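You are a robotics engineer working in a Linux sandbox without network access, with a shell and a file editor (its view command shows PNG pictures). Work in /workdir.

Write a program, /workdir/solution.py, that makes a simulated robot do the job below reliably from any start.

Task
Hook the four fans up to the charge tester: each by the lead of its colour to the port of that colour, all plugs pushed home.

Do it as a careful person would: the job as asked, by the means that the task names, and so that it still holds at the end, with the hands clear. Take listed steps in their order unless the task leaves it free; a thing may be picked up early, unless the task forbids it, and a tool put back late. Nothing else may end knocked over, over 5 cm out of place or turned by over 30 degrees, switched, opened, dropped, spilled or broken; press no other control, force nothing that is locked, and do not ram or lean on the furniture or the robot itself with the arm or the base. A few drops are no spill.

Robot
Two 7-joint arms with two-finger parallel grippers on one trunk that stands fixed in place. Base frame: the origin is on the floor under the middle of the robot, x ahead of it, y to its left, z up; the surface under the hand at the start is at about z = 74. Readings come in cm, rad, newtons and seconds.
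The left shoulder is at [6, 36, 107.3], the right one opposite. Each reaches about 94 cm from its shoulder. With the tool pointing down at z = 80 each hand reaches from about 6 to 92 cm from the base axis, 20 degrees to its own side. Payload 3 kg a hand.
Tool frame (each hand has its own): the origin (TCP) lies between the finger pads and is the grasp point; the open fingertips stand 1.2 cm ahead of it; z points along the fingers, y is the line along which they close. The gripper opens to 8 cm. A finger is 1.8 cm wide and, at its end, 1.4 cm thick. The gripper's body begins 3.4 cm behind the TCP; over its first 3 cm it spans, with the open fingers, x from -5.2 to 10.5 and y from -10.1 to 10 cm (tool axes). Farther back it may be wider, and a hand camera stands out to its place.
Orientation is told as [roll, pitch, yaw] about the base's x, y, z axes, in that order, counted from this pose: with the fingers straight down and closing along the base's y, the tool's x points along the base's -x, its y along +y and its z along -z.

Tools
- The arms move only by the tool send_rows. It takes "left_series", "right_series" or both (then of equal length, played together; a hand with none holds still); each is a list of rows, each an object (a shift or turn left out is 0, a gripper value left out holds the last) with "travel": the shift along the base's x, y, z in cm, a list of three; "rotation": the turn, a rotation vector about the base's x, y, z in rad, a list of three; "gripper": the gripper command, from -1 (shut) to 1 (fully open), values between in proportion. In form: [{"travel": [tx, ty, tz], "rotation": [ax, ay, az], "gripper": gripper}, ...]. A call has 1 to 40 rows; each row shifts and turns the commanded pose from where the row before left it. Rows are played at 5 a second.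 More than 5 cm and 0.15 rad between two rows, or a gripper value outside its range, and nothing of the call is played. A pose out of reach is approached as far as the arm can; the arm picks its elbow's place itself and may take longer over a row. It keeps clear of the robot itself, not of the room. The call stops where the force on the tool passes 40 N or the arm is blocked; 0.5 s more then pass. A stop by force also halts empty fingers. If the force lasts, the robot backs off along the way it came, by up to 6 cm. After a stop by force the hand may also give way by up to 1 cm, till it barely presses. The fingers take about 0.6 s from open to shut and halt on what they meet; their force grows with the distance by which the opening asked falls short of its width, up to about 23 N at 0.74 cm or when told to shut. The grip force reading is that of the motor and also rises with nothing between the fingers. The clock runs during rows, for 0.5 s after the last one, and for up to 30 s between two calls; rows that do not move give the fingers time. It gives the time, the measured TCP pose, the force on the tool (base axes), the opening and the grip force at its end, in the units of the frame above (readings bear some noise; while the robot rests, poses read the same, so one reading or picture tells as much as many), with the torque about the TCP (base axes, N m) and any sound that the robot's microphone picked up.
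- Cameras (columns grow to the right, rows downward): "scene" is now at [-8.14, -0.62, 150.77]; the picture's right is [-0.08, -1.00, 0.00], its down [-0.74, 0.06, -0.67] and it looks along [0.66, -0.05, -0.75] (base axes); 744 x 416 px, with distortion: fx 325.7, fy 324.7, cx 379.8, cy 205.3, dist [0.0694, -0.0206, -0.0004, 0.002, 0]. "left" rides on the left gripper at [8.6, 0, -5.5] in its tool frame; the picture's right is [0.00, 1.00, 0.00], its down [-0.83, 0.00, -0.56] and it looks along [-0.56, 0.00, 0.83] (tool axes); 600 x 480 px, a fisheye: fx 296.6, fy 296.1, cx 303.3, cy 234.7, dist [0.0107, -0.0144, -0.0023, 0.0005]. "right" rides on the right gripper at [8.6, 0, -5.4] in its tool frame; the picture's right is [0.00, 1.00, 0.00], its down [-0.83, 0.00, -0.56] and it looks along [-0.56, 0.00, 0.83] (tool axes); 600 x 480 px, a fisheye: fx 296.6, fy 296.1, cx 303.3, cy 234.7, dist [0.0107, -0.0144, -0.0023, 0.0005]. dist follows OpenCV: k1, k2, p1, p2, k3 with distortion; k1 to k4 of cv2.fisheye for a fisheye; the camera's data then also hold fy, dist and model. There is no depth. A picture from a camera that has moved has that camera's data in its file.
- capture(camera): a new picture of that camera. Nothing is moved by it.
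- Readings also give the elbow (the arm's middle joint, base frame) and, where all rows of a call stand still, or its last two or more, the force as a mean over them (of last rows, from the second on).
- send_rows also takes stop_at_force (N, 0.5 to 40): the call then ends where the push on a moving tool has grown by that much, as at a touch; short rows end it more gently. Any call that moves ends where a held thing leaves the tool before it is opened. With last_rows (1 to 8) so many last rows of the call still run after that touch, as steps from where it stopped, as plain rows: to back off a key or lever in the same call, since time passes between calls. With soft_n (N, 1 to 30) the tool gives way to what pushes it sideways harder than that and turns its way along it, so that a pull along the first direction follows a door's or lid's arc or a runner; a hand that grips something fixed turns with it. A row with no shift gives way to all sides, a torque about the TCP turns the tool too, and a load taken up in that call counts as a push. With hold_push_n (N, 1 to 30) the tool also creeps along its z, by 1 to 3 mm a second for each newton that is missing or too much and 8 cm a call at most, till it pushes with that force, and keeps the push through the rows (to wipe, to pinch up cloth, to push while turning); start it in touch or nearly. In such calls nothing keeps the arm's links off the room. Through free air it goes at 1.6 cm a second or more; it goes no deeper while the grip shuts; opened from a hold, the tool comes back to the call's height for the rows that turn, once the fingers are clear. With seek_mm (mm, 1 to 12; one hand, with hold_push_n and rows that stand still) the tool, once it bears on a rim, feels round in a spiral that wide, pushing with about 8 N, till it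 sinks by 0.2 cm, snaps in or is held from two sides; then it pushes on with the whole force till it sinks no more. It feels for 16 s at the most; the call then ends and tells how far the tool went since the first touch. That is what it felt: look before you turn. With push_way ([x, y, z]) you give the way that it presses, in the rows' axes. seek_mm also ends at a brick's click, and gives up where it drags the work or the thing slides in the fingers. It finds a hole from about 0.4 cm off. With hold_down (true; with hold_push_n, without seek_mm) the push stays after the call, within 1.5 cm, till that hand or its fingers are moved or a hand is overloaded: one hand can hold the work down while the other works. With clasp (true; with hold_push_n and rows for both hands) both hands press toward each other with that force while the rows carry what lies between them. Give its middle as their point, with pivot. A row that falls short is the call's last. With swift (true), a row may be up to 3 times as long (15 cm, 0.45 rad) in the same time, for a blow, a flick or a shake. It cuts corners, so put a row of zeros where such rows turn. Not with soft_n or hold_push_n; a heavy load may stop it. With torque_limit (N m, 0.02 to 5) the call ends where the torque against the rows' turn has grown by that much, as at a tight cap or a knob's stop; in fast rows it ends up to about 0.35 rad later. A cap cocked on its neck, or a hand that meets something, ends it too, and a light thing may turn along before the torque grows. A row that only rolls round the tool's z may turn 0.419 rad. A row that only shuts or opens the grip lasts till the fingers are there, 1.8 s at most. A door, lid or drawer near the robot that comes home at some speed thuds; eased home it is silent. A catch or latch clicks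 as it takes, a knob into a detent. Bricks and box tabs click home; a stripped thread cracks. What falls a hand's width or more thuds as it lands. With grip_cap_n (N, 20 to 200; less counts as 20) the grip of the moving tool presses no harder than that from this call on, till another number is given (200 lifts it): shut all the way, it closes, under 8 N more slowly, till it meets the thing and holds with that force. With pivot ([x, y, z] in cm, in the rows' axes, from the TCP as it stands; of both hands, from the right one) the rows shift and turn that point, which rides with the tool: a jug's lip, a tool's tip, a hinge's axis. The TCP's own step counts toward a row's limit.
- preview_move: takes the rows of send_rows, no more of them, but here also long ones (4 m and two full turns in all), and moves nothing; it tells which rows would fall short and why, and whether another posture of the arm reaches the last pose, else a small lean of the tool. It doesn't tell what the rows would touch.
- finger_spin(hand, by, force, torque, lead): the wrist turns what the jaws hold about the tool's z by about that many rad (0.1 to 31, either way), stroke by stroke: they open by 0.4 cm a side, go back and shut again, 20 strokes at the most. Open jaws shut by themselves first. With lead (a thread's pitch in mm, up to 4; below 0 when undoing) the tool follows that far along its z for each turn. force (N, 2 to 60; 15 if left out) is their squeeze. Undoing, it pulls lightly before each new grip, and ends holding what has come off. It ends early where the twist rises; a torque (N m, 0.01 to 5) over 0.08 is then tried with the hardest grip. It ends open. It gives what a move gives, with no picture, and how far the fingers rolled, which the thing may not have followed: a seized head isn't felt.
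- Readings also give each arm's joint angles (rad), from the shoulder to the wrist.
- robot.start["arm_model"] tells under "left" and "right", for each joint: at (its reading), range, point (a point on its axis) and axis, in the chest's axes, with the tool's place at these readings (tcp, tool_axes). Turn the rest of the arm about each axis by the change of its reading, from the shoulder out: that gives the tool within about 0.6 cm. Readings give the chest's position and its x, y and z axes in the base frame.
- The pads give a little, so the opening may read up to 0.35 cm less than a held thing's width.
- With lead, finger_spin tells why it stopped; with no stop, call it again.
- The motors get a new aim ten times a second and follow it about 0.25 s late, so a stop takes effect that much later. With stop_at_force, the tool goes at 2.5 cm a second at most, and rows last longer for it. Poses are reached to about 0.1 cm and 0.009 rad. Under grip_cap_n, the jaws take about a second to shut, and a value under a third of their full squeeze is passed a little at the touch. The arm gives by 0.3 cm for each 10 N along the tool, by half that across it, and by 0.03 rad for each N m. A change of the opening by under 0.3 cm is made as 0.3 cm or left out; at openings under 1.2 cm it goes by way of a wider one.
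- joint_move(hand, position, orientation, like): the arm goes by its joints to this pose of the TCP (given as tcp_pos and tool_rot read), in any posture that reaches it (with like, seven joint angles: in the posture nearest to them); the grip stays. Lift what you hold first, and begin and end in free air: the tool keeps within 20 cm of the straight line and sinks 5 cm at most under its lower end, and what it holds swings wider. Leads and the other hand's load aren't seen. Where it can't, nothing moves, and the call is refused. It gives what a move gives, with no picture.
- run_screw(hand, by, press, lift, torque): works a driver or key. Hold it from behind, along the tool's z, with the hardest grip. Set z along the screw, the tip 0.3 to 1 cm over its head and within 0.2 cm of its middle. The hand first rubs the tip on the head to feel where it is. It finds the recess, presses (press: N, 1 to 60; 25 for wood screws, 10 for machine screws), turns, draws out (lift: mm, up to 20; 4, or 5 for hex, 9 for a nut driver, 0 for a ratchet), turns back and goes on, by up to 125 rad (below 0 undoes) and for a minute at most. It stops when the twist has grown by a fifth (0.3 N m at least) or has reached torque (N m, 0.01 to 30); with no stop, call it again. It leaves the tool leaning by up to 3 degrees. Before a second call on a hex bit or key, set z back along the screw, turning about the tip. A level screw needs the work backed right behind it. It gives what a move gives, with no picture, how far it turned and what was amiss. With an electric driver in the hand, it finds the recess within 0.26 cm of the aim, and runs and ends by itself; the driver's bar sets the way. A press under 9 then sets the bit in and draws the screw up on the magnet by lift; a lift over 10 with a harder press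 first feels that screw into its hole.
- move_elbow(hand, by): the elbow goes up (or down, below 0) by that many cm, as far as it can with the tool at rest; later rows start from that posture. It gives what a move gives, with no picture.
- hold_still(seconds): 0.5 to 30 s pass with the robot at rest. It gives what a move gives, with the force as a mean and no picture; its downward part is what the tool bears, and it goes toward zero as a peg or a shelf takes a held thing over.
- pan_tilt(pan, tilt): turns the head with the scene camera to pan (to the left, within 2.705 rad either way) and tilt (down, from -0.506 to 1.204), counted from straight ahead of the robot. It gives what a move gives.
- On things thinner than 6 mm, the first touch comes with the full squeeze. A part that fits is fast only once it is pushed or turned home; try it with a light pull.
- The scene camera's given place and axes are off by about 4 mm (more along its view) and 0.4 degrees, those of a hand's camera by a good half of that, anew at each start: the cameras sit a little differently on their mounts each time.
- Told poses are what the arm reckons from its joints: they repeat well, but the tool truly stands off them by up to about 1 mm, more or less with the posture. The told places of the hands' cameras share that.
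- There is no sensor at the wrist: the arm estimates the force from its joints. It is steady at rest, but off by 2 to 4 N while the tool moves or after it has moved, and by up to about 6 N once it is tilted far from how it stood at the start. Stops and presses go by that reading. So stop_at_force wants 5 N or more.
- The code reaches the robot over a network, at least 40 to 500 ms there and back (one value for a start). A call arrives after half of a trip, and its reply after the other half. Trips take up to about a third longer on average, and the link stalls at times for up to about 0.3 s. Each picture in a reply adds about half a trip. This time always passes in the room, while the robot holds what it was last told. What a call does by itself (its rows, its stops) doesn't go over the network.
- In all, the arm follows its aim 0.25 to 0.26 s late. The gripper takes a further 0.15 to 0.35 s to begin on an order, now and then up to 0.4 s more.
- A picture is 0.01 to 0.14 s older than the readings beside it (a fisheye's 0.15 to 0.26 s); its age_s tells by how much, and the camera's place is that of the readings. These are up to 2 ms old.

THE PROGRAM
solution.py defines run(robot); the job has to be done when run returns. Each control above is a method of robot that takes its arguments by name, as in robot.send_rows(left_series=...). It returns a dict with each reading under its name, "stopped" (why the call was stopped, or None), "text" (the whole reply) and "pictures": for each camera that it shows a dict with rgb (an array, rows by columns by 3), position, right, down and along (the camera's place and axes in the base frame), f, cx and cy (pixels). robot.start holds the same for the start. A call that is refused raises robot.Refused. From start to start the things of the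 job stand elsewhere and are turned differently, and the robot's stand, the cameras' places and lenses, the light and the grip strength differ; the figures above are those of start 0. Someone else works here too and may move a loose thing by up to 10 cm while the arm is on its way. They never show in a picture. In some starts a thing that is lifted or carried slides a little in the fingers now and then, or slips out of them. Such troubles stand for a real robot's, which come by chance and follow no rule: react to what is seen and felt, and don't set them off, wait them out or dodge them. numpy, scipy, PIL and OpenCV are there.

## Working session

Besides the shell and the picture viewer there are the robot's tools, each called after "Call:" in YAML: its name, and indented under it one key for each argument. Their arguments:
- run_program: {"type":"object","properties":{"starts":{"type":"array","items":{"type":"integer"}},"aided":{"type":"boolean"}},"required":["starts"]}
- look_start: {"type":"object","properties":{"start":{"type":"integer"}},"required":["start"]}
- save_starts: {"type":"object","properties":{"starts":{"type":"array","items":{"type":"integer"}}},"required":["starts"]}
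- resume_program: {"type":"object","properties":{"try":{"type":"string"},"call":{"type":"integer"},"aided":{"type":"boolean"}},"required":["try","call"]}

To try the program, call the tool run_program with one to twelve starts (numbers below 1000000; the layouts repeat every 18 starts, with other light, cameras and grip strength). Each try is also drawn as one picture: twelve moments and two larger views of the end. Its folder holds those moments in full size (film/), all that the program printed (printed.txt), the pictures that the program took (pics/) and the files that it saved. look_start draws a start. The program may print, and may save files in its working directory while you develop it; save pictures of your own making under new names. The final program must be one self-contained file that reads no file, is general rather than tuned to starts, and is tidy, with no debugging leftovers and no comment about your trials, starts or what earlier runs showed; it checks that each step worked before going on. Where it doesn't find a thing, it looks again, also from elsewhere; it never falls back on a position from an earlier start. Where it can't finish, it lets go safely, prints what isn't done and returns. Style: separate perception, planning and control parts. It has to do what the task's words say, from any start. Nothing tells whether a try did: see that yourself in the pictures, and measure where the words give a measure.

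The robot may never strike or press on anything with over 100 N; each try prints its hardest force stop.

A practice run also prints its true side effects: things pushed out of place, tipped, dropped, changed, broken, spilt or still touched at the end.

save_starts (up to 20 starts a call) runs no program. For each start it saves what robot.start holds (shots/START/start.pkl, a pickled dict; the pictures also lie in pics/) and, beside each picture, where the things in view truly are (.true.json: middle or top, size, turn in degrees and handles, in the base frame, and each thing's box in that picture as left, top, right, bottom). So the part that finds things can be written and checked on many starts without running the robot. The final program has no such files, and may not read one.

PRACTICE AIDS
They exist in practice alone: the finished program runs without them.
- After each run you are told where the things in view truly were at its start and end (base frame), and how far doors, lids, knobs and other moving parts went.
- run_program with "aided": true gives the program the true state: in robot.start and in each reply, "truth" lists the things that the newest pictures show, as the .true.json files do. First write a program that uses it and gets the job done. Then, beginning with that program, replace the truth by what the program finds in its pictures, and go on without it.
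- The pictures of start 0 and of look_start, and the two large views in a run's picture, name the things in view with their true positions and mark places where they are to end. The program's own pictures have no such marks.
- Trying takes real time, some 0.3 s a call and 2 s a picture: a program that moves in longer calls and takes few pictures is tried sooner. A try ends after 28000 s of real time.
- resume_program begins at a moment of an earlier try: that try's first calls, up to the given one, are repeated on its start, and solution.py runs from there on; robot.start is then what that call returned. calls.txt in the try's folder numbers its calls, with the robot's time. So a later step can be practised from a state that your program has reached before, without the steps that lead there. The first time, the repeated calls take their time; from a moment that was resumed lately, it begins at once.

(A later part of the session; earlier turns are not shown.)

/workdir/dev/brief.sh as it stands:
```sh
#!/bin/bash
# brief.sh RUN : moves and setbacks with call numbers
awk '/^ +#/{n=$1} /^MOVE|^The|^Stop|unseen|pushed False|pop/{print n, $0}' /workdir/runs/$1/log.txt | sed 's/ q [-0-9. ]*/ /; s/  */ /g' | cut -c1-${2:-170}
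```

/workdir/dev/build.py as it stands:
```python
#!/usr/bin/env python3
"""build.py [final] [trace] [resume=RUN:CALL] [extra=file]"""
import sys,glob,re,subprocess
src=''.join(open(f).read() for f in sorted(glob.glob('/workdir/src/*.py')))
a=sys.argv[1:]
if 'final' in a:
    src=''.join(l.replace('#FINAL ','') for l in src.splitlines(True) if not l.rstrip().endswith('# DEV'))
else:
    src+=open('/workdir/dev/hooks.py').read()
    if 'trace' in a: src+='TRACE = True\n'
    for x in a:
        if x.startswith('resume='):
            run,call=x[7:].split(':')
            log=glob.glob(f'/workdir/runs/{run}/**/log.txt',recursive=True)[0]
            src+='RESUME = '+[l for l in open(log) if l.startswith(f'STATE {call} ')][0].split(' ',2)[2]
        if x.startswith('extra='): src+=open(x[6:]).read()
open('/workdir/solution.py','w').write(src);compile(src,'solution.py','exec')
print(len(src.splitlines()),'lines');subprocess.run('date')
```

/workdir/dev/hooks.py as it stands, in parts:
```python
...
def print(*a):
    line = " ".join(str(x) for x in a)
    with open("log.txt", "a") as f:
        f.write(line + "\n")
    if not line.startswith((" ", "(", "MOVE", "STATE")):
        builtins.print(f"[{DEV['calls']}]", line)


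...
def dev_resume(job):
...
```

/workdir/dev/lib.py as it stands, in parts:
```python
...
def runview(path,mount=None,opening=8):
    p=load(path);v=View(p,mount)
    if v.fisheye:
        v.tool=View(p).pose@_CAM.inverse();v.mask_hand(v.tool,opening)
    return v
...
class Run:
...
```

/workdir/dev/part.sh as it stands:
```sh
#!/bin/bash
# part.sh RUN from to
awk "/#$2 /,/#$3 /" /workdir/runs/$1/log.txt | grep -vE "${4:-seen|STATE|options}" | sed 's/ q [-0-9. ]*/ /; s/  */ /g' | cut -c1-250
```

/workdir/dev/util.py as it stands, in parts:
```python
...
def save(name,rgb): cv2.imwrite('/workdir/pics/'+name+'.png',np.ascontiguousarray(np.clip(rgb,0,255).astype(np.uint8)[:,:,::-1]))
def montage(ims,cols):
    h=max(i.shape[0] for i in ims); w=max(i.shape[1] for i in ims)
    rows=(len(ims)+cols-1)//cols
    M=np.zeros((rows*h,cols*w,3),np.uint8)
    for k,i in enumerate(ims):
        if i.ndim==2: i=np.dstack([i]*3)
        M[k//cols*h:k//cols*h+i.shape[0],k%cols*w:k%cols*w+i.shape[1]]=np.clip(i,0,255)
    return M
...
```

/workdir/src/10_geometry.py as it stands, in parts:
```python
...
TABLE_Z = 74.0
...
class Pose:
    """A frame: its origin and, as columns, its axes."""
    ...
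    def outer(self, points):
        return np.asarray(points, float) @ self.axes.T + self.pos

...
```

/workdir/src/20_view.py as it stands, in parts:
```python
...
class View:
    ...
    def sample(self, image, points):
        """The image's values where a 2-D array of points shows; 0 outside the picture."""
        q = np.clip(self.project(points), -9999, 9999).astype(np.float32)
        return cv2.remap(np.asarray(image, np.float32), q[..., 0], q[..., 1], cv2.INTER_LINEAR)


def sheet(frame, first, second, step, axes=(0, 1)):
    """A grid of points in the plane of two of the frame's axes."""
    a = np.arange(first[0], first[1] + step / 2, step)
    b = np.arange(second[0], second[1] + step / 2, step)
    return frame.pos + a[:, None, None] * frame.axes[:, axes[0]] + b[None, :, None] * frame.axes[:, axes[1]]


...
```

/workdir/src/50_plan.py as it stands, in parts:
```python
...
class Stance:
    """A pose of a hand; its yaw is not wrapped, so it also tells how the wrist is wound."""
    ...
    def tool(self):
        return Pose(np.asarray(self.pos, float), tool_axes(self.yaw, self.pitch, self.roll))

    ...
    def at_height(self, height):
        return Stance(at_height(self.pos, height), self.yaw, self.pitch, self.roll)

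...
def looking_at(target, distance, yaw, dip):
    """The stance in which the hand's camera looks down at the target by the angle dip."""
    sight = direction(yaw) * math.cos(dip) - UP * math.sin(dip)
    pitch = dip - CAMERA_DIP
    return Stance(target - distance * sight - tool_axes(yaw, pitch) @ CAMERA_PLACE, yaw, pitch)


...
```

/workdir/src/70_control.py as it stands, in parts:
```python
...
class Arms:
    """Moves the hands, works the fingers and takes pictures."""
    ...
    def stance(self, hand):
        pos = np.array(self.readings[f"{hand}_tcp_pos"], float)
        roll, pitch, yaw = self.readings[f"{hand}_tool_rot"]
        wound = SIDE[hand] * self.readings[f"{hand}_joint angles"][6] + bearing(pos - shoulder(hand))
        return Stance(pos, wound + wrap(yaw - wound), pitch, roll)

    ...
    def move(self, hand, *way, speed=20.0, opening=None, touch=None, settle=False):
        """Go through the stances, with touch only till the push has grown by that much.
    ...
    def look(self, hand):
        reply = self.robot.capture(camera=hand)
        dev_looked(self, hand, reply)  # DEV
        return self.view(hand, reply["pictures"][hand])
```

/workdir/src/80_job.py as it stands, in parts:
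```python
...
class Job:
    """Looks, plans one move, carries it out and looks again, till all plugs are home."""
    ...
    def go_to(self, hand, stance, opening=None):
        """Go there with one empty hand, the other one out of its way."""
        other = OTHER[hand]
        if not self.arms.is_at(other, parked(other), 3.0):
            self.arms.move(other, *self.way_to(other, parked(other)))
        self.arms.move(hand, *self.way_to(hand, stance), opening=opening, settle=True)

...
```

```bash
cd /workdir/dev; bash brief.sh 015_start7 130; bash part.sh 015_start7 114 120; echo; bash brief.sh 015_start4 130; grep -n "stopped" ../runs/015_start4/log.txt | cut -c1-330;  bash part.sh 015_start4 52 68 "STATE|options|seen \('(pink|green|blue)"
```

```text
#27 MOVE ('yellow', 'wide') right lengthwise [ 68.29 -36.01 75.7 -0.2 0. 0. ] cost 6.9 [ 53.28 -36.04 75.9 -0.62 0. 0. ]
#42 MOVE ('blue', 'wide') right ahead [ 66.47 -49.9 75.33 -1.43 0. 0. ] cost 0.6 lay None
#60 MOVE ('blue', 'narrow') right ahead [ 56.61 -50.88 75.33 -1.58 0. 0. ] cost 0.0 None
#76 MOVE ('yellow', 'wide') right ahead [ 53.67 -36.03 75.33 -2.27 0. 0. ] cost 2.9 lay None
#95 MOVE ('yellow', 'narrow') right ahead [ 53.91 -59.99 75.33 -1.66 0. 0. ] cost 0.0 None
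#111 MOVE ('green', 'wide') left ahead [60.32 7.52 75.79 1.63 -0.25 0. ] cost 5.4 lay None
#118 The wide green plug needs another go: the hand was held up on its way.
#128 MOVE ('green', 'wide') right ahead [64.14 -4.52 75.79 -0.29 -0.25 0. ] cost 3.4 None
#144 MOVE ('green', 'narrow') left ahead [54.26 36.16 75.33 1.63 0. 0. ] cost 0.4 None
#160 MOVE ('pink', 'wide') left ahead [63.89 14.41 75.33 1.37 0. 0. ] cost 7.1 lay [ 53.25 -22.29 75.53 -1.57 0. 0. ]
#177 MOVE ('pink', 'wide') right ahead [ 53.26 -22.31 75.7 -1.54 0. 0. ] cost 2.5 None
#193 MOVE ('pink', 'narrow') left ahead [55.58 23.92 75.33 1.36 0. 0. ] cost 0.0 None
 #114 290.8 l [60.42, 7.44, 75.8] [-0.002, -0.246, 1.628] F [1.1, -0.3, 3.9] 1.6 24.8 
 #115 292.6 l [60.29, 7.53, 82.89] [0.0, -0.247, 1.628] F [-0.9, -0.1, 0.4] 1.6 24.9 
 #116 298.9 l [58.8, 46.34, 127.31] [0.0, -0.252, 1.627] F [-1.9, 1.3, 0.4] 1.6 25.1 
 #117 307.4 l [59.14, 4.42, 100.26] [0.0, -0.25, -1.571] F [0.0, -0.2, 1.1] 1.6 24.8 
 #118 311.3 l [65.71, -4.04, 81.42] [0.002, -0.122, 0.005] F [-1.9, 0.3, 0.5] 1.6 24.8 left hand out of reach, approached as far as the arm can: row 15 (row 15: joint 1, 2 at its end (1 is at the shoulder); short by 1.9 cm and 0.087 rad)
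The wide green plug needs another go: the hand was held up on its way.
 #119 314.8 l [63.22, -4.1, 76.25] [-0.005, -0.249, 0.009] F [-0.9, 0.8, 0.7] 1.6 25.2 
 #120 316.1 l [63.22, -4.09, 76.25] [-0.005, -0.249, 0.009] F [-0.8, 0.9, 0.8] 3.03 0.1 

#27 MOVE ('blue', 'wide') right lengthwise [ 58.22 -32.51 75.66 0.31 -0.25 0. ] cost 7.2 [ 47.86 -33.93 75.86 -0.04 -0.25 0. ]
#42 MOVE ('pink', 'wide') left lengthwise [60.29 11.15 75.58 -3.24 0.45 0. ] cost 8.6 [47.67 29.95 75.78 -2.94 0.45 0. ]
#58 MOVE ('yellow', 'narrow') left lengthwise [58.92 25.18 75.69 -3.14 0.15 0. ] cost 12.8 [51.06 36.73 75.89 -2.94 0.15 0.01]
#61 The narrow yellow plug needs another go: the fingers closed to 0.00 cm.
#69 MOVE ('blue', 'wide') right ahead [ 47.94 -33.26 75.33 -1.58 0. 0. ] cost 0.1 lay None
#87 MOVE ('blue', 'narrow') right ahead [ 40.81 -40.34 75.33 -1.57 0. 0. ] cost 0.2 None
#103 MOVE ('pink', 'wide') left ahead [48.81 29.43 75.33 1.78 0. 0. ] cost 0.4 lay None
#121 MOVE ('pink', 'narrow') left ahead [47.52 37.23 75.33 1.34 0. 0. ] cost 0.0 None
#137 MOVE ('green', 'wide') left ahead [40.09 32.58 75.33 1.68 0. 0. ] cost 0.6 lay None
#155 MOVE ('green', 'narrow') left ahead [38.58 46.39 75.33 1.7 0. 0. ] cost 0.5 None
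#179 Stopping: no loose plug can be taken.
80:     #45 87.5 l [60.34, 11.09, 75.88] [0.014, 0.458, 3.06] F [-3.5, -0.3, 2.9] 3.47 27.8 q 0.8 0.7 -0.5 2.1 -0.8 -0.2 -1.9 stops so far: 1, the hardest at 59 N stopped in row 1 (left hand): the force on the tool passed its limit at 59 N (the readings are from after the stop)
143:     #79 180.6 r [60.44, 0.63, 78.41] [0.002, -0.014, 0.005] F [0.0, -1.9, 1.1] 1.61 28.3 q 0.6 0.7 0.0 1.8 -0.0 0.6 0.6 the right tool went since the first touch: [0.64, 0.0, 0.01] heard: snap stops so far: 1, the hardest at 59 N stopped in row 10 (right hand): it sank and bears again, or is held from two sides
175:     #95 216.4 r [60.59, -33.41, 78.39] [0.0, 0.007, 0.001] F [-0.8, -1.4, -1.1] 1.21 28.1 q -0.0 0.5 0.1 2.2 -0.1 0.4 0.1 the right tool went since the first touch: [0.57, -0.06, 0.05] heard: snap stops so far: 1, the hardest at 59 N stopped in row 10 (right hand): it sank and bears again, or is held from two sides
209:     #113 266.0 l [60.67, -4.62, 78.46] [0.007, 0.057, 0.0] F [-1.4, 0.7, -1.0] 1.61 28.5 q 0.9 0.9 -0.3 1.6 0.4 0.8 0.4 the left tool went since the first touch: [0.67, -0.05, 0.1] heard: snap stops so far: 1, the hardest at 59 N stopped in row 10 (left hand): it sank and bears again, or is held from two sides
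241:     #129 300.7 l [60.61, 29.5, 78.43] [0.0, -0.016, -0.003] F [-2.5, -0.4, -0.4] 1.21 28.4 q 0.4 0.5 -0.2 2.2 0.3 0.4 -0.1 the left tool went since the first touch: [0.48, 0.02, 0.08] heard: snap stops so far: 1, the hardest at 59 N stopped in row 10 (left hand): it sank and bears again, or is held from two sides
275:     #147 350.3 l [60.7, 5.77, 78.5] [0.007, 0.094, 0.0] F [-2.1, 0.7, 1.1] 1.61 27.8 q 0.7 0.7 -0.2 1.8 0.2 0.7 0.3 the left tool went since the first touch: [0.62, -0.02, 0.03] heard: snap stops so far: 1, the hardest at 59 N stopped in row 10 (left hand): it sank and bears again, or is held from two sides
307:     #163 385.3 l [60.72, 17.53, 78.47] [0.004, 0.071, -0.012] F [-1.0, -0.7, 0.4] 1.21 28.3 q 0.3 0.6 -0.0 2.0 0.0 0.6 0.3 the left tool went since the first touch: [0.5, 0.0, 0.05] heard: snap stops so far: 1, the hardest at 59 N stopped in row 10 (left hand): it sank and bears again, or is held from two sides
 #52 105.0 l [48.13, 22.14, 105.88] [0.0, 0.229, 0.002] F [-0.3, 0.9, -0.3] 7.97 0.0 stops so far: 1, the hardest at 59 N
 #52 105.0 r [48.0, -25.91, 105.79] [0.004, 0.223, -0.002] F [2.2, -0.9, -1.7] 7.97 0.0 stops so far: 1, the hardest at 59 N
 #53 108.7 l [48.08, 22.15, 105.86] [-0.003, 0.232, 0.0] F [0.0, 0.1, -0.6] 7.97 0.0 stops so far: 1, the hardest at 59 N
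 #54 look left 7.97
 #55 look right 7.97
 seen ('yellow', 'narrow') [59.1 25.1 74.5] 89 rise -0 0.011 true-est [-0.05 0.03 -0. ] dyaw 1 tilt 90 z [74.0, 75.0]
 seen ('yellow', 'wide') [ 62.6 -25.9 74.5] -83 rise -0 0.010 true-est [ 0.02 -0.05 0. ] dyaw -4 tilt 90 z [74.0, 75.0]
 #56 114.9 r [54.05, -65.94, 111.99] [0.0, 0.004, 0.0] F [2.7, -0.1, 0.5] 7.97 0.0 stops so far: 1, the hardest at 59 N
 #57 121.3 l [58.94, 24.97, 84.17] [0.005, 0.145, 3.119] F [-2.1, -1.1, 0.7] 6.35 0.1 stops so far: 1, the hardest at 59 N
 #58 look left 6.35
 close ('yellow', 'narrow') [59.1 25.2 74.5] 90 rise -1 0.006 true-est [-0.18 0.01 -0. ] dyaw 0 tilt 90 z [74.0, 75.0]
MOVE ('yellow', 'narrow') left lengthwise [58.92 25.18 75.69 -3.14 0.15 0. ] cost 12.8 [51.06 36.73 75.89 -2.94 0.15 0.01]
 #59 123.4 l [58.92, 25.16, 80.98] [-0.005, 0.152, 3.135] F [0.1, -0.3, 0.2] 6.35 0.1 stops so far: 1, the hardest at 59 N
 #60 126.6 l [58.91, 25.12, 75.74] [0.004, 0.152, 3.136] F [-1.0, 0.3, 1.1] 6.35 0.0 stops so far: 1, the hardest at 59 N
 #61 127.8 l [58.94, 25.17, 75.68] [0.007, 0.147, 3.136] F [-0.1, 0.5, 0.2] 0.0 21.2 stops so far: 1, the hardest at 59 N
The narrow yellow plug needs another go: the fingers closed to 0.00 cm.
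 #62 129.2 l [58.94, 25.17, 75.69] [0.007, 0.147, 3.136] F [-0.3, 0.5, 0.2] 6.45 0.1 stops so far: 1, the hardest at 59 N
 #63 131.2 l [58.87, 25.21, 86.0] [0.007, 0.147, 3.136] F [-0.5, -0.7, -1.4] 6.45 0.1 stops so far: 1, the hardest at 59 N
 #64 137.6 l [48.14, 22.04, 105.79] [0.0, 0.227, 0.0] F [0.1, -0.1, -0.6] 8.0 0.0 stops so far: 1, the hardest at 59 N
 #64 137.6 r [48.06, -25.95, 105.97] [-0.005, 0.223, 0.002] F [1.3, -0.4, 0.7] 7.97 0.0 stops so far: 1, the hardest at 59 N
 #65 look left 8.0
 #66 look right 7.97
 seen ('yellow', 'wide') [ 62.5 -24.6 74.5] -83 rise -0 0.011 true-est [-0.07 -0.05 0. ] dyaw -2 tilt 90 z [74.0, 75.0]
 seen ('yellow', 'narrow') [62.3 26.1 74.5] 76 rise 0 0.014 true-est [-0.12 0.06 -0. ] dyaw 2 tilt 92 z [74.0, 75.1]
 #67 143.7 l [53.99, 66.08, 111.99] [-0.008, 0.003, 0.003] F [-0.2, -0.3, 0.0] 8.0 0.0 stops so far: 1, the hardest at 59 N
 #68 148.1 r [48.04, -33.34, 83.94] [0.003, 0.004, -1.583] F [1.6, -1.0, 0.0] 3.01 0.2 stops so far: 1, the hardest at 59 N
```

```bash
cd /workdir/dev; grep -o "^STATE [0-9]*" ../runs/015_start4/log.txt | tr '\n' ' '; cat > e6.py <<'E'


def run(robot):
    job = Job(Arms(robot)); dev_resume(job); arms = job.arms; fr = job.bench.frame
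    h = "right"
    job.go_to(h, Stance(fr.outer([-8, 0, 10]), fr.heading), 0.0)
    def probe(x, y, yaw, top=5.2, low=0.9):
        s = Stance(fr.outer([x, y, 0]), fr.heading + yaw)
        arms.move(h, arms.stance(h).at_height(10), s.at_height(10), s.at_height(top), speed=15, settle=True)
        arms.move(h, s.at_height(low), speed=1.0, touch=6.0)
        r = robot.hold_still(seconds=0.5); arms.readings = r
        return f"{arms.stance(h).pos[2] - TABLE_Z:.2f}"
    builtins.print("table", probe(-20, 0, 0, 3), "tester", [probe(x, 0, 0, 8.5, 5) for x in (1, 3, 8)])
    builtins.print("fan", [(x, probe(x, -19.5, 0, 8.5, 4)) for x in (-0.5, 1.5, 5, 8, 12, 16)])
    builtins.print("cradle", [(x, y, probe(x, y, math.pi / 2, 8.5, 1.0)) for x, y in ((5, -22.6), (5, -23.4))])
    builtins.print("back", [(d, probe(-d, 0, 0)) for d in (1.3, 2, 2.5, 3, 3.5, 4, 5)])
    builtins.print("side", [(d, probe(-d, 0, math.pi / 2)) for d in (4, 6, 8, 9, 9.7, 10.3)])
    builtins.print("cam", [(d, probe(-d, 0, math.pi)) for d in (1.3, 2, 2.5, 3, 3.5, 5, 7, 8.5, 10, 11)])
    arms.move(h, arms.stance(h).at_height(14))
    arms.move(h, Stance(np.array([50, -12, 100.0]), 0), opening=3.0)
    arms.move("left", looking_at(np.array([50, -12, 103.0]), 32, -math.pi / 2, 0.0), settle=True); arms.look("left")
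    arms.move(h, Stance(np.array([50, -12, 100.0]), math.pi / 2), settle=True); arms.look("left")
E
python3 build.py resume=015_start4:21 extra=e6.py
```

```text
STATE 21 STATE 36 STATE 51 STATE 63 STATE 81 STATE 97 STATE 115 STATE 131 STATE 149 STATE 165 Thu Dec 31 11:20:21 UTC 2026
1580 lines
```

Call:
resume_program:
  try: "015_start4"
  call: 21
  aided: true

```text
start 4: the program ran to its end; ended at 334 s after 112 calls; force stops 0; side effects: none; picture: runs/016_start4/film.png
truly, at the start (base frame, cm): pink lead middle [57.8, -14.4, 74.3]; wide pink plug middle [60.9, 11.0, 74.5], turned -7.0 degrees; narrow pink plug middle [54.7, -39.7, 74.5], turned 174.0 degrees; green lead middle [42.8, 7.4, 74.2]; wide green plug middle [40.0, 32.8, 74.5], turned 6.0 degrees; narrow green plug middle [45.6, -18.0, 74.5], turned -174.0 degrees; yellow lead middle [60.4, -0.5, 74.2]; wide yellow plug middle [62.6, -25.9, 74.5], turned -176.0 degrees; narrow yellow plug middle [59.1, 24.9, 74.5], turned 0.0 degrees; blue lead middle [52.6, -7.8, 74.3]; wide blue plug middle [58.4, -32.5, 74.6], turned -162.0 degrees; narrow blue plug middle [49.6, 17.5, 74.5], turned 13.0 degrees
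truly, at the end (base frame, cm): pink lead middle [57.8, -14.4, 74.3]; wide pink plug middle [60.9, 11.0, 74.5], turned -7.0 degrees; narrow pink plug middle [54.7, -39.7, 74.5], turned 173.0 degrees; green lead middle [42.8, 7.4, 74.2]; wide green plug middle [40.0, 32.8, 74.5], turned 6.0 degrees; narrow green plug middle [45.6, -18.0, 74.5], turned -174.0 degrees; yellow lead middle [60.3, -0.4, 74.2]; wide yellow plug middle [62.6, -25.9, 74.5], turned -176.0 degrees; narrow yellow plug middle [59.1, 25.0, 74.5], turned -1.0 degrees; blue lead middle [52.7, -7.7, 74.3]; wide blue plug middle [58.4, -32.5, 74.6], turned -161.0 degrees; narrow blue plug middle [49.6, 17.6, 74.5], turned 11.0 degrees
table 1.22 tester ['7.41', '7.39', '7.43']
fan [(-0.5, '6.10'), (1.5, '6.10'), (5, '6.31'), (8, '6.12'), (12, '6.90'), (16, '6.90')]
cradle [(5, -22.6, '6.32'), (5, -23.4, '2.26')]
back [(1.3, '2.75'), (2, '1.89'), (2.5, '1.90'), (3, '1.93'), (3.5, '1.89'), (4, '1.67'), (5, '1.69')]
side [(4, '2.78'), (6, '2.76'), (8, '2.79'), (9, '2.70'), (9.7, '2.31'), (10.3, '1.60')]
cam [(1.3, '2.77'), (2, '1.94'), (2.5, '1.92'), (3, '1.95'), (3.5, '1.93'), (5, '1.26'), (7, '1.27'), (8.5, '1.23'), (10, '1.62'), (11, '1.61')]
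```

```bash
cd /workdir/dev; python3 - <<'E'
from lib import *
fs=sorted(glob.glob('../runs/016_start4/pics/*.png'))[-2:];print(fs)
M=Run('015_start4').mounts['left']
ims=[]
for f,yaw in zip(fs,(0,math.pi/2)):
    v=runview(f,M);tool=Stance(np.array([50,-12,100.]),yaw).tool
    P=sheet(Pose(tool.pos,np.array([[0,0,-1],[1,0,0],[0,1,0.]]).T),(-14,3),(-13,13),0.04)
    im=np.dstack([v.sample(v.rgb[...,i],P) for i in range(3)]).astype(np.uint8).copy()
    for a in range(-14,4):
        for b in range(-13,14): cv2.circle(im,(int((b+13)/0.04),int((a+14)/0.04)),3 if a==b==0 else 1,(255,0,0) if a%5 and b%5 else (0,0,255),-1)
    ims.append(im)
save('a',montage(ims,2))
E
```

```text
['../runs/016_start4/pics/166_left.png', '../runs/016_start4/pics/169_left.png']
```

View /workdir/pics/a.png

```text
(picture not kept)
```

```bash
cd /workdir/dev; cat > q.sh <<'E'
#!/bin/bash
awk "/#$2 /,/#$3 /" /workdir/runs/$1/log.txt | grep -E "^ +#[0-9]+ [0-9.]+ ${4:-[lr]} " | sed -E 's/ F \[[^]]*\]//; s/ +/ /g' | cut -c1-118
E
bash q.sh 015_start7 5 125 l; for r in 13 7 4; do grep -c joint_move ../runs/015_start$r/calls.txt; done; bash q.sh 015_start4 40 53 l
```

```text
 #5 12.5 l [73.17, 19.23, 85.18] [0.002, -0.372, 0.038] 7.99 0.1 q 0.3 0.6 -0.1 1.9 -0.2 0.3 0.5
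 #7 14.7 l [73.13, 7.5, 85.16] [0.002, -0.372, 0.038] 7.99 0.1 q 0.5 0.7 -0.1 1.7 -0.2 0.4 0.7
 #9 17.0 l [73.55, -4.28, 85.25] [0.0, -0.379, 0.031] 7.99 0.0 q 0.7 0.9 -0.1 1.4 -0.2 0.6 0.8
 #11 19.0 l [73.78, -10.3, 85.22] [0.003, -0.368, 0.03] 7.99 0.1 q 0.7 1.0 -0.1 1.1 -0.2 0.7 0.8
 #13 24.6 l [54.05, 65.98, 112.02] [-0.005, -0.002, 0.005] 7.99 0.0 q -0.1 0.0 -0.5 1.9 0.0 1.2 -0.6
 #22 40.7 l [63.12, 11.94, 105.83] [0.002, 0.223, 0.005] 7.99 0.0 q 0.4 0.4 -0.0 1.6 0.1 1.4 0.3
 #25 47.7 l [53.95, 66.01, 112.09] [-0.002, 0.0, -0.002] 7.99 0.0 q -0.1 0.0 -0.5 1.9 0.0 1.2 -0.6
 #37 72.5 l [63.18, 11.97, 105.94] [-0.002, 0.223, 0.001] 7.99 0.0 q 0.4 0.4 -0.0 1.6 0.1 1.4 0.3
 #40 79.4 l [53.85, 66.0, 111.88] [0.004, 0.009, -0.002] 7.99 0.0 q -0.1 0.0 -0.5 1.9 0.0 1.2 -0.6
 #55 124.2 l [63.11, 11.91, 105.9] [0.0, 0.224, 0.0] 7.99 0.0 q 0.4 0.4 0.0 1.6 0.1 1.4 0.4
 #58 131.3 l [54.01, 65.96, 112.04] [-0.005, 0.004, -0.002] 7.99 0.1 q -0.1 0.0 -0.4 1.9 0.0 1.2 -0.6
 #71 162.2 l [63.11, 11.92, 105.9] [-0.002, 0.224, 0.005] 7.99 0.0 q 0.3 0.4 0.1 1.6 0.1 1.4 0.4
 #74 168.5 l [54.02, 66.04, 111.97] [-0.002, 0.005, -0.007] 7.99 0.2 q -0.2 0.0 -0.4 1.9 0.0 1.2 -0.6
 #90 218.5 l [63.13, 11.98, 105.85] [-0.002, 0.222, 0.004] 7.99 0.0 q 0.3 0.4 0.1 1.6 0.1 1.4 0.4
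 #93 229.2 l [53.95, 65.99, 112.08] [-0.004, 0.003, -0.004] 7.99 0.0 q -0.2 0.0 -0.4 1.9 0.0 1.2 -0.6
 #106 264.6 l [63.18, 11.95, 105.89] [-0.002, 0.22, 0.0] 7.99 0.1 q 0.3 0.4 0.1 1.6 0.0 1.4 0.4
 #110 279.4 l [60.17, 7.49, 83.96] [0.002, -0.241, 1.632] 2.99 0.1 q 1.2 0.7 -0.7 1.9 0.3 0.9 2.0
 #112 286.2 l [60.35, 7.52, 81.02] [-0.001, -0.255, 1.629] 2.99 0.0 q 1.2 0.8 -0.7 1.8 0.4 0.8 1.9
 #113 289.4 l [60.39, 7.46, 75.81] [0.0, -0.247, 1.627] 2.96 0.0 q 1.1 0.9 -0.6 1.8 0.4 0.8 1.9
 #114 290.8 l [60.42, 7.44, 75.8] [-0.002, -0.246, 1.628] 1.6 24.8 q 1.1 0.9 -0.6 1.8 0.4 0.8 1.9
 #115 292.6 l [60.29, 7.53, 82.89] [0.0, -0.247, 1.628] 1.6 24.9 q 1.2 0.8 -0.7 1.8 0.4 0.9 1.9
 #116 298.9 l [58.8, 46.34, 127.31] [0.0, -0.252, 1.627] 1.6 25.1 q 1.7 0.2 -2.0 1.7 -0.0 1.5 1.4
 #117 307.4 l [59.14, 4.42, 100.26] [0.0, -0.25, -1.571] 1.6 24.8 q 2.6 -0.4 -2.0 2.0 -0.2 0.8 -0.9
 #118 311.3 l [65.71, -4.04, 81.42] [0.002, -0.122, 0.005] 1.6 24.8 q 2.9 -1.7 -1.6 1.5 -1.8 1.5 1.2 left hand out of 
 #119 314.8 l [63.22, -4.1, 76.25] [-0.005, -0.249, 0.009] 1.6 25.2 q 2.8 -1.5 -1.8 1.6 -1.8 1.2 1.4
 #120 316.1 l [63.22, -4.09, 76.25] [-0.005, -0.249, 0.009] 3.03 0.1 q 2.8 -1.5 -1.8 1.6 -1.8 1.2 1.4
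 #121 318.1 l [63.22, -4.06, 85.98] [-0.005, -0.249, 0.009] 3.03 0.0 q 2.8 -1.4 -1.7 1.7 -1.7 1.4 1.4
 #122 321.1 l [63.14, 11.92, 105.93] [0.002, 0.22, -0.005] 7.96 0.2 q 2.6 -1.3 -1.4 1.5 -1.1 1.9 1.0
 #123 325.6 l [63.13, 11.92, 105.94] [0.005, 0.22, -0.007] 7.96 0.1 q 0.4 0.4 0.0 1.6 0.1 1.4 0.4
2
1
1
 #41 81.1 l [60.33, 10.81, 84.07] [-0.001, 0.45, 2.991] 6.39 0.1 q 0.6 0.5 -0.2 2.2 -0.8 0.0 -2.1
 #43 83.2 l [60.3, 11.21, 80.92] [-0.002, 0.449, 3.042] 6.39 0.0 q 0.7 0.6 -0.3 2.2 -0.8 -0.1 -2.0
 #44 86.4 l [60.3, 11.03, 75.65] [-0.002, 0.45, 3.042] 6.39 0.1 q 0.8 0.7 -0.4 2.1 -0.8 -0.2 -1.9
 #45 87.5 l [60.34, 11.09, 75.88] [0.014, 0.458, 3.06] 3.47 27.8 q 0.8 0.7 -0.5 2.1 -0.8 -0.2 -1.9 stops so far: 1, th
 #46 89.1 l [60.32, 11.12, 82.83] [0.011, 0.456, 3.058] 3.47 28.1 q 0.6 0.5 -0.3 2.2 -0.8 -0.0 -2.0 stops so far: 1, t
 #47 92.1 l [47.69, 29.91, 82.08] [-0.008, 0.448, -2.951] 3.47 28.0 q 1.2 0.6 -1.1 2.8 -0.8 -0.4 -1.9 stops so far: 1,
 #48 93.7 l [47.63, 29.94, 77.24] [0.004, 0.448, -2.939] 3.47 28.8 q 1.1 0.7 -0.9 2.7 -0.5 -0.6 -2.0 stops so far: 1, 
 #49 95.3 l [47.74, 29.96, 75.92] [0.007, 0.45, -2.946] 3.47 27.9 q 0.9 0.7 -0.7 2.7 -0.3 -0.6 -2.2 stops so far: 1, t
 #50 96.7 l [47.65, 29.94, 75.81] [-0.004, 0.45, -2.95] 6.35 0.1 q 0.9 0.7 -0.7 2.7 -0.3 -0.6 -2.2 stops so far: 1, th
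 #51 98.7 l [47.69, 29.91, 85.92] [-0.002, 0.45, -2.95] 6.35 0.1 q 1.4 0.3 -1.2 2.9 -0.3 -0.3 -2.4 stops so far: 1, th
 #52 105.0 l [48.13, 22.14, 105.88] [0.0, 0.229, 0.002] 7.97 0.0 q 1.9 0.8 -1.9 2.2 0.7 1.6 -0.3 stops so far: 1, the 
 #53 108.7 l [48.08, 22.15, 105.86] [-0.003, 0.232, 0.0] 7.97 0.0 q 0.4 -0.2 -0.1 2.3 0.1 1.3 0.3 stops so far: 1, the
```

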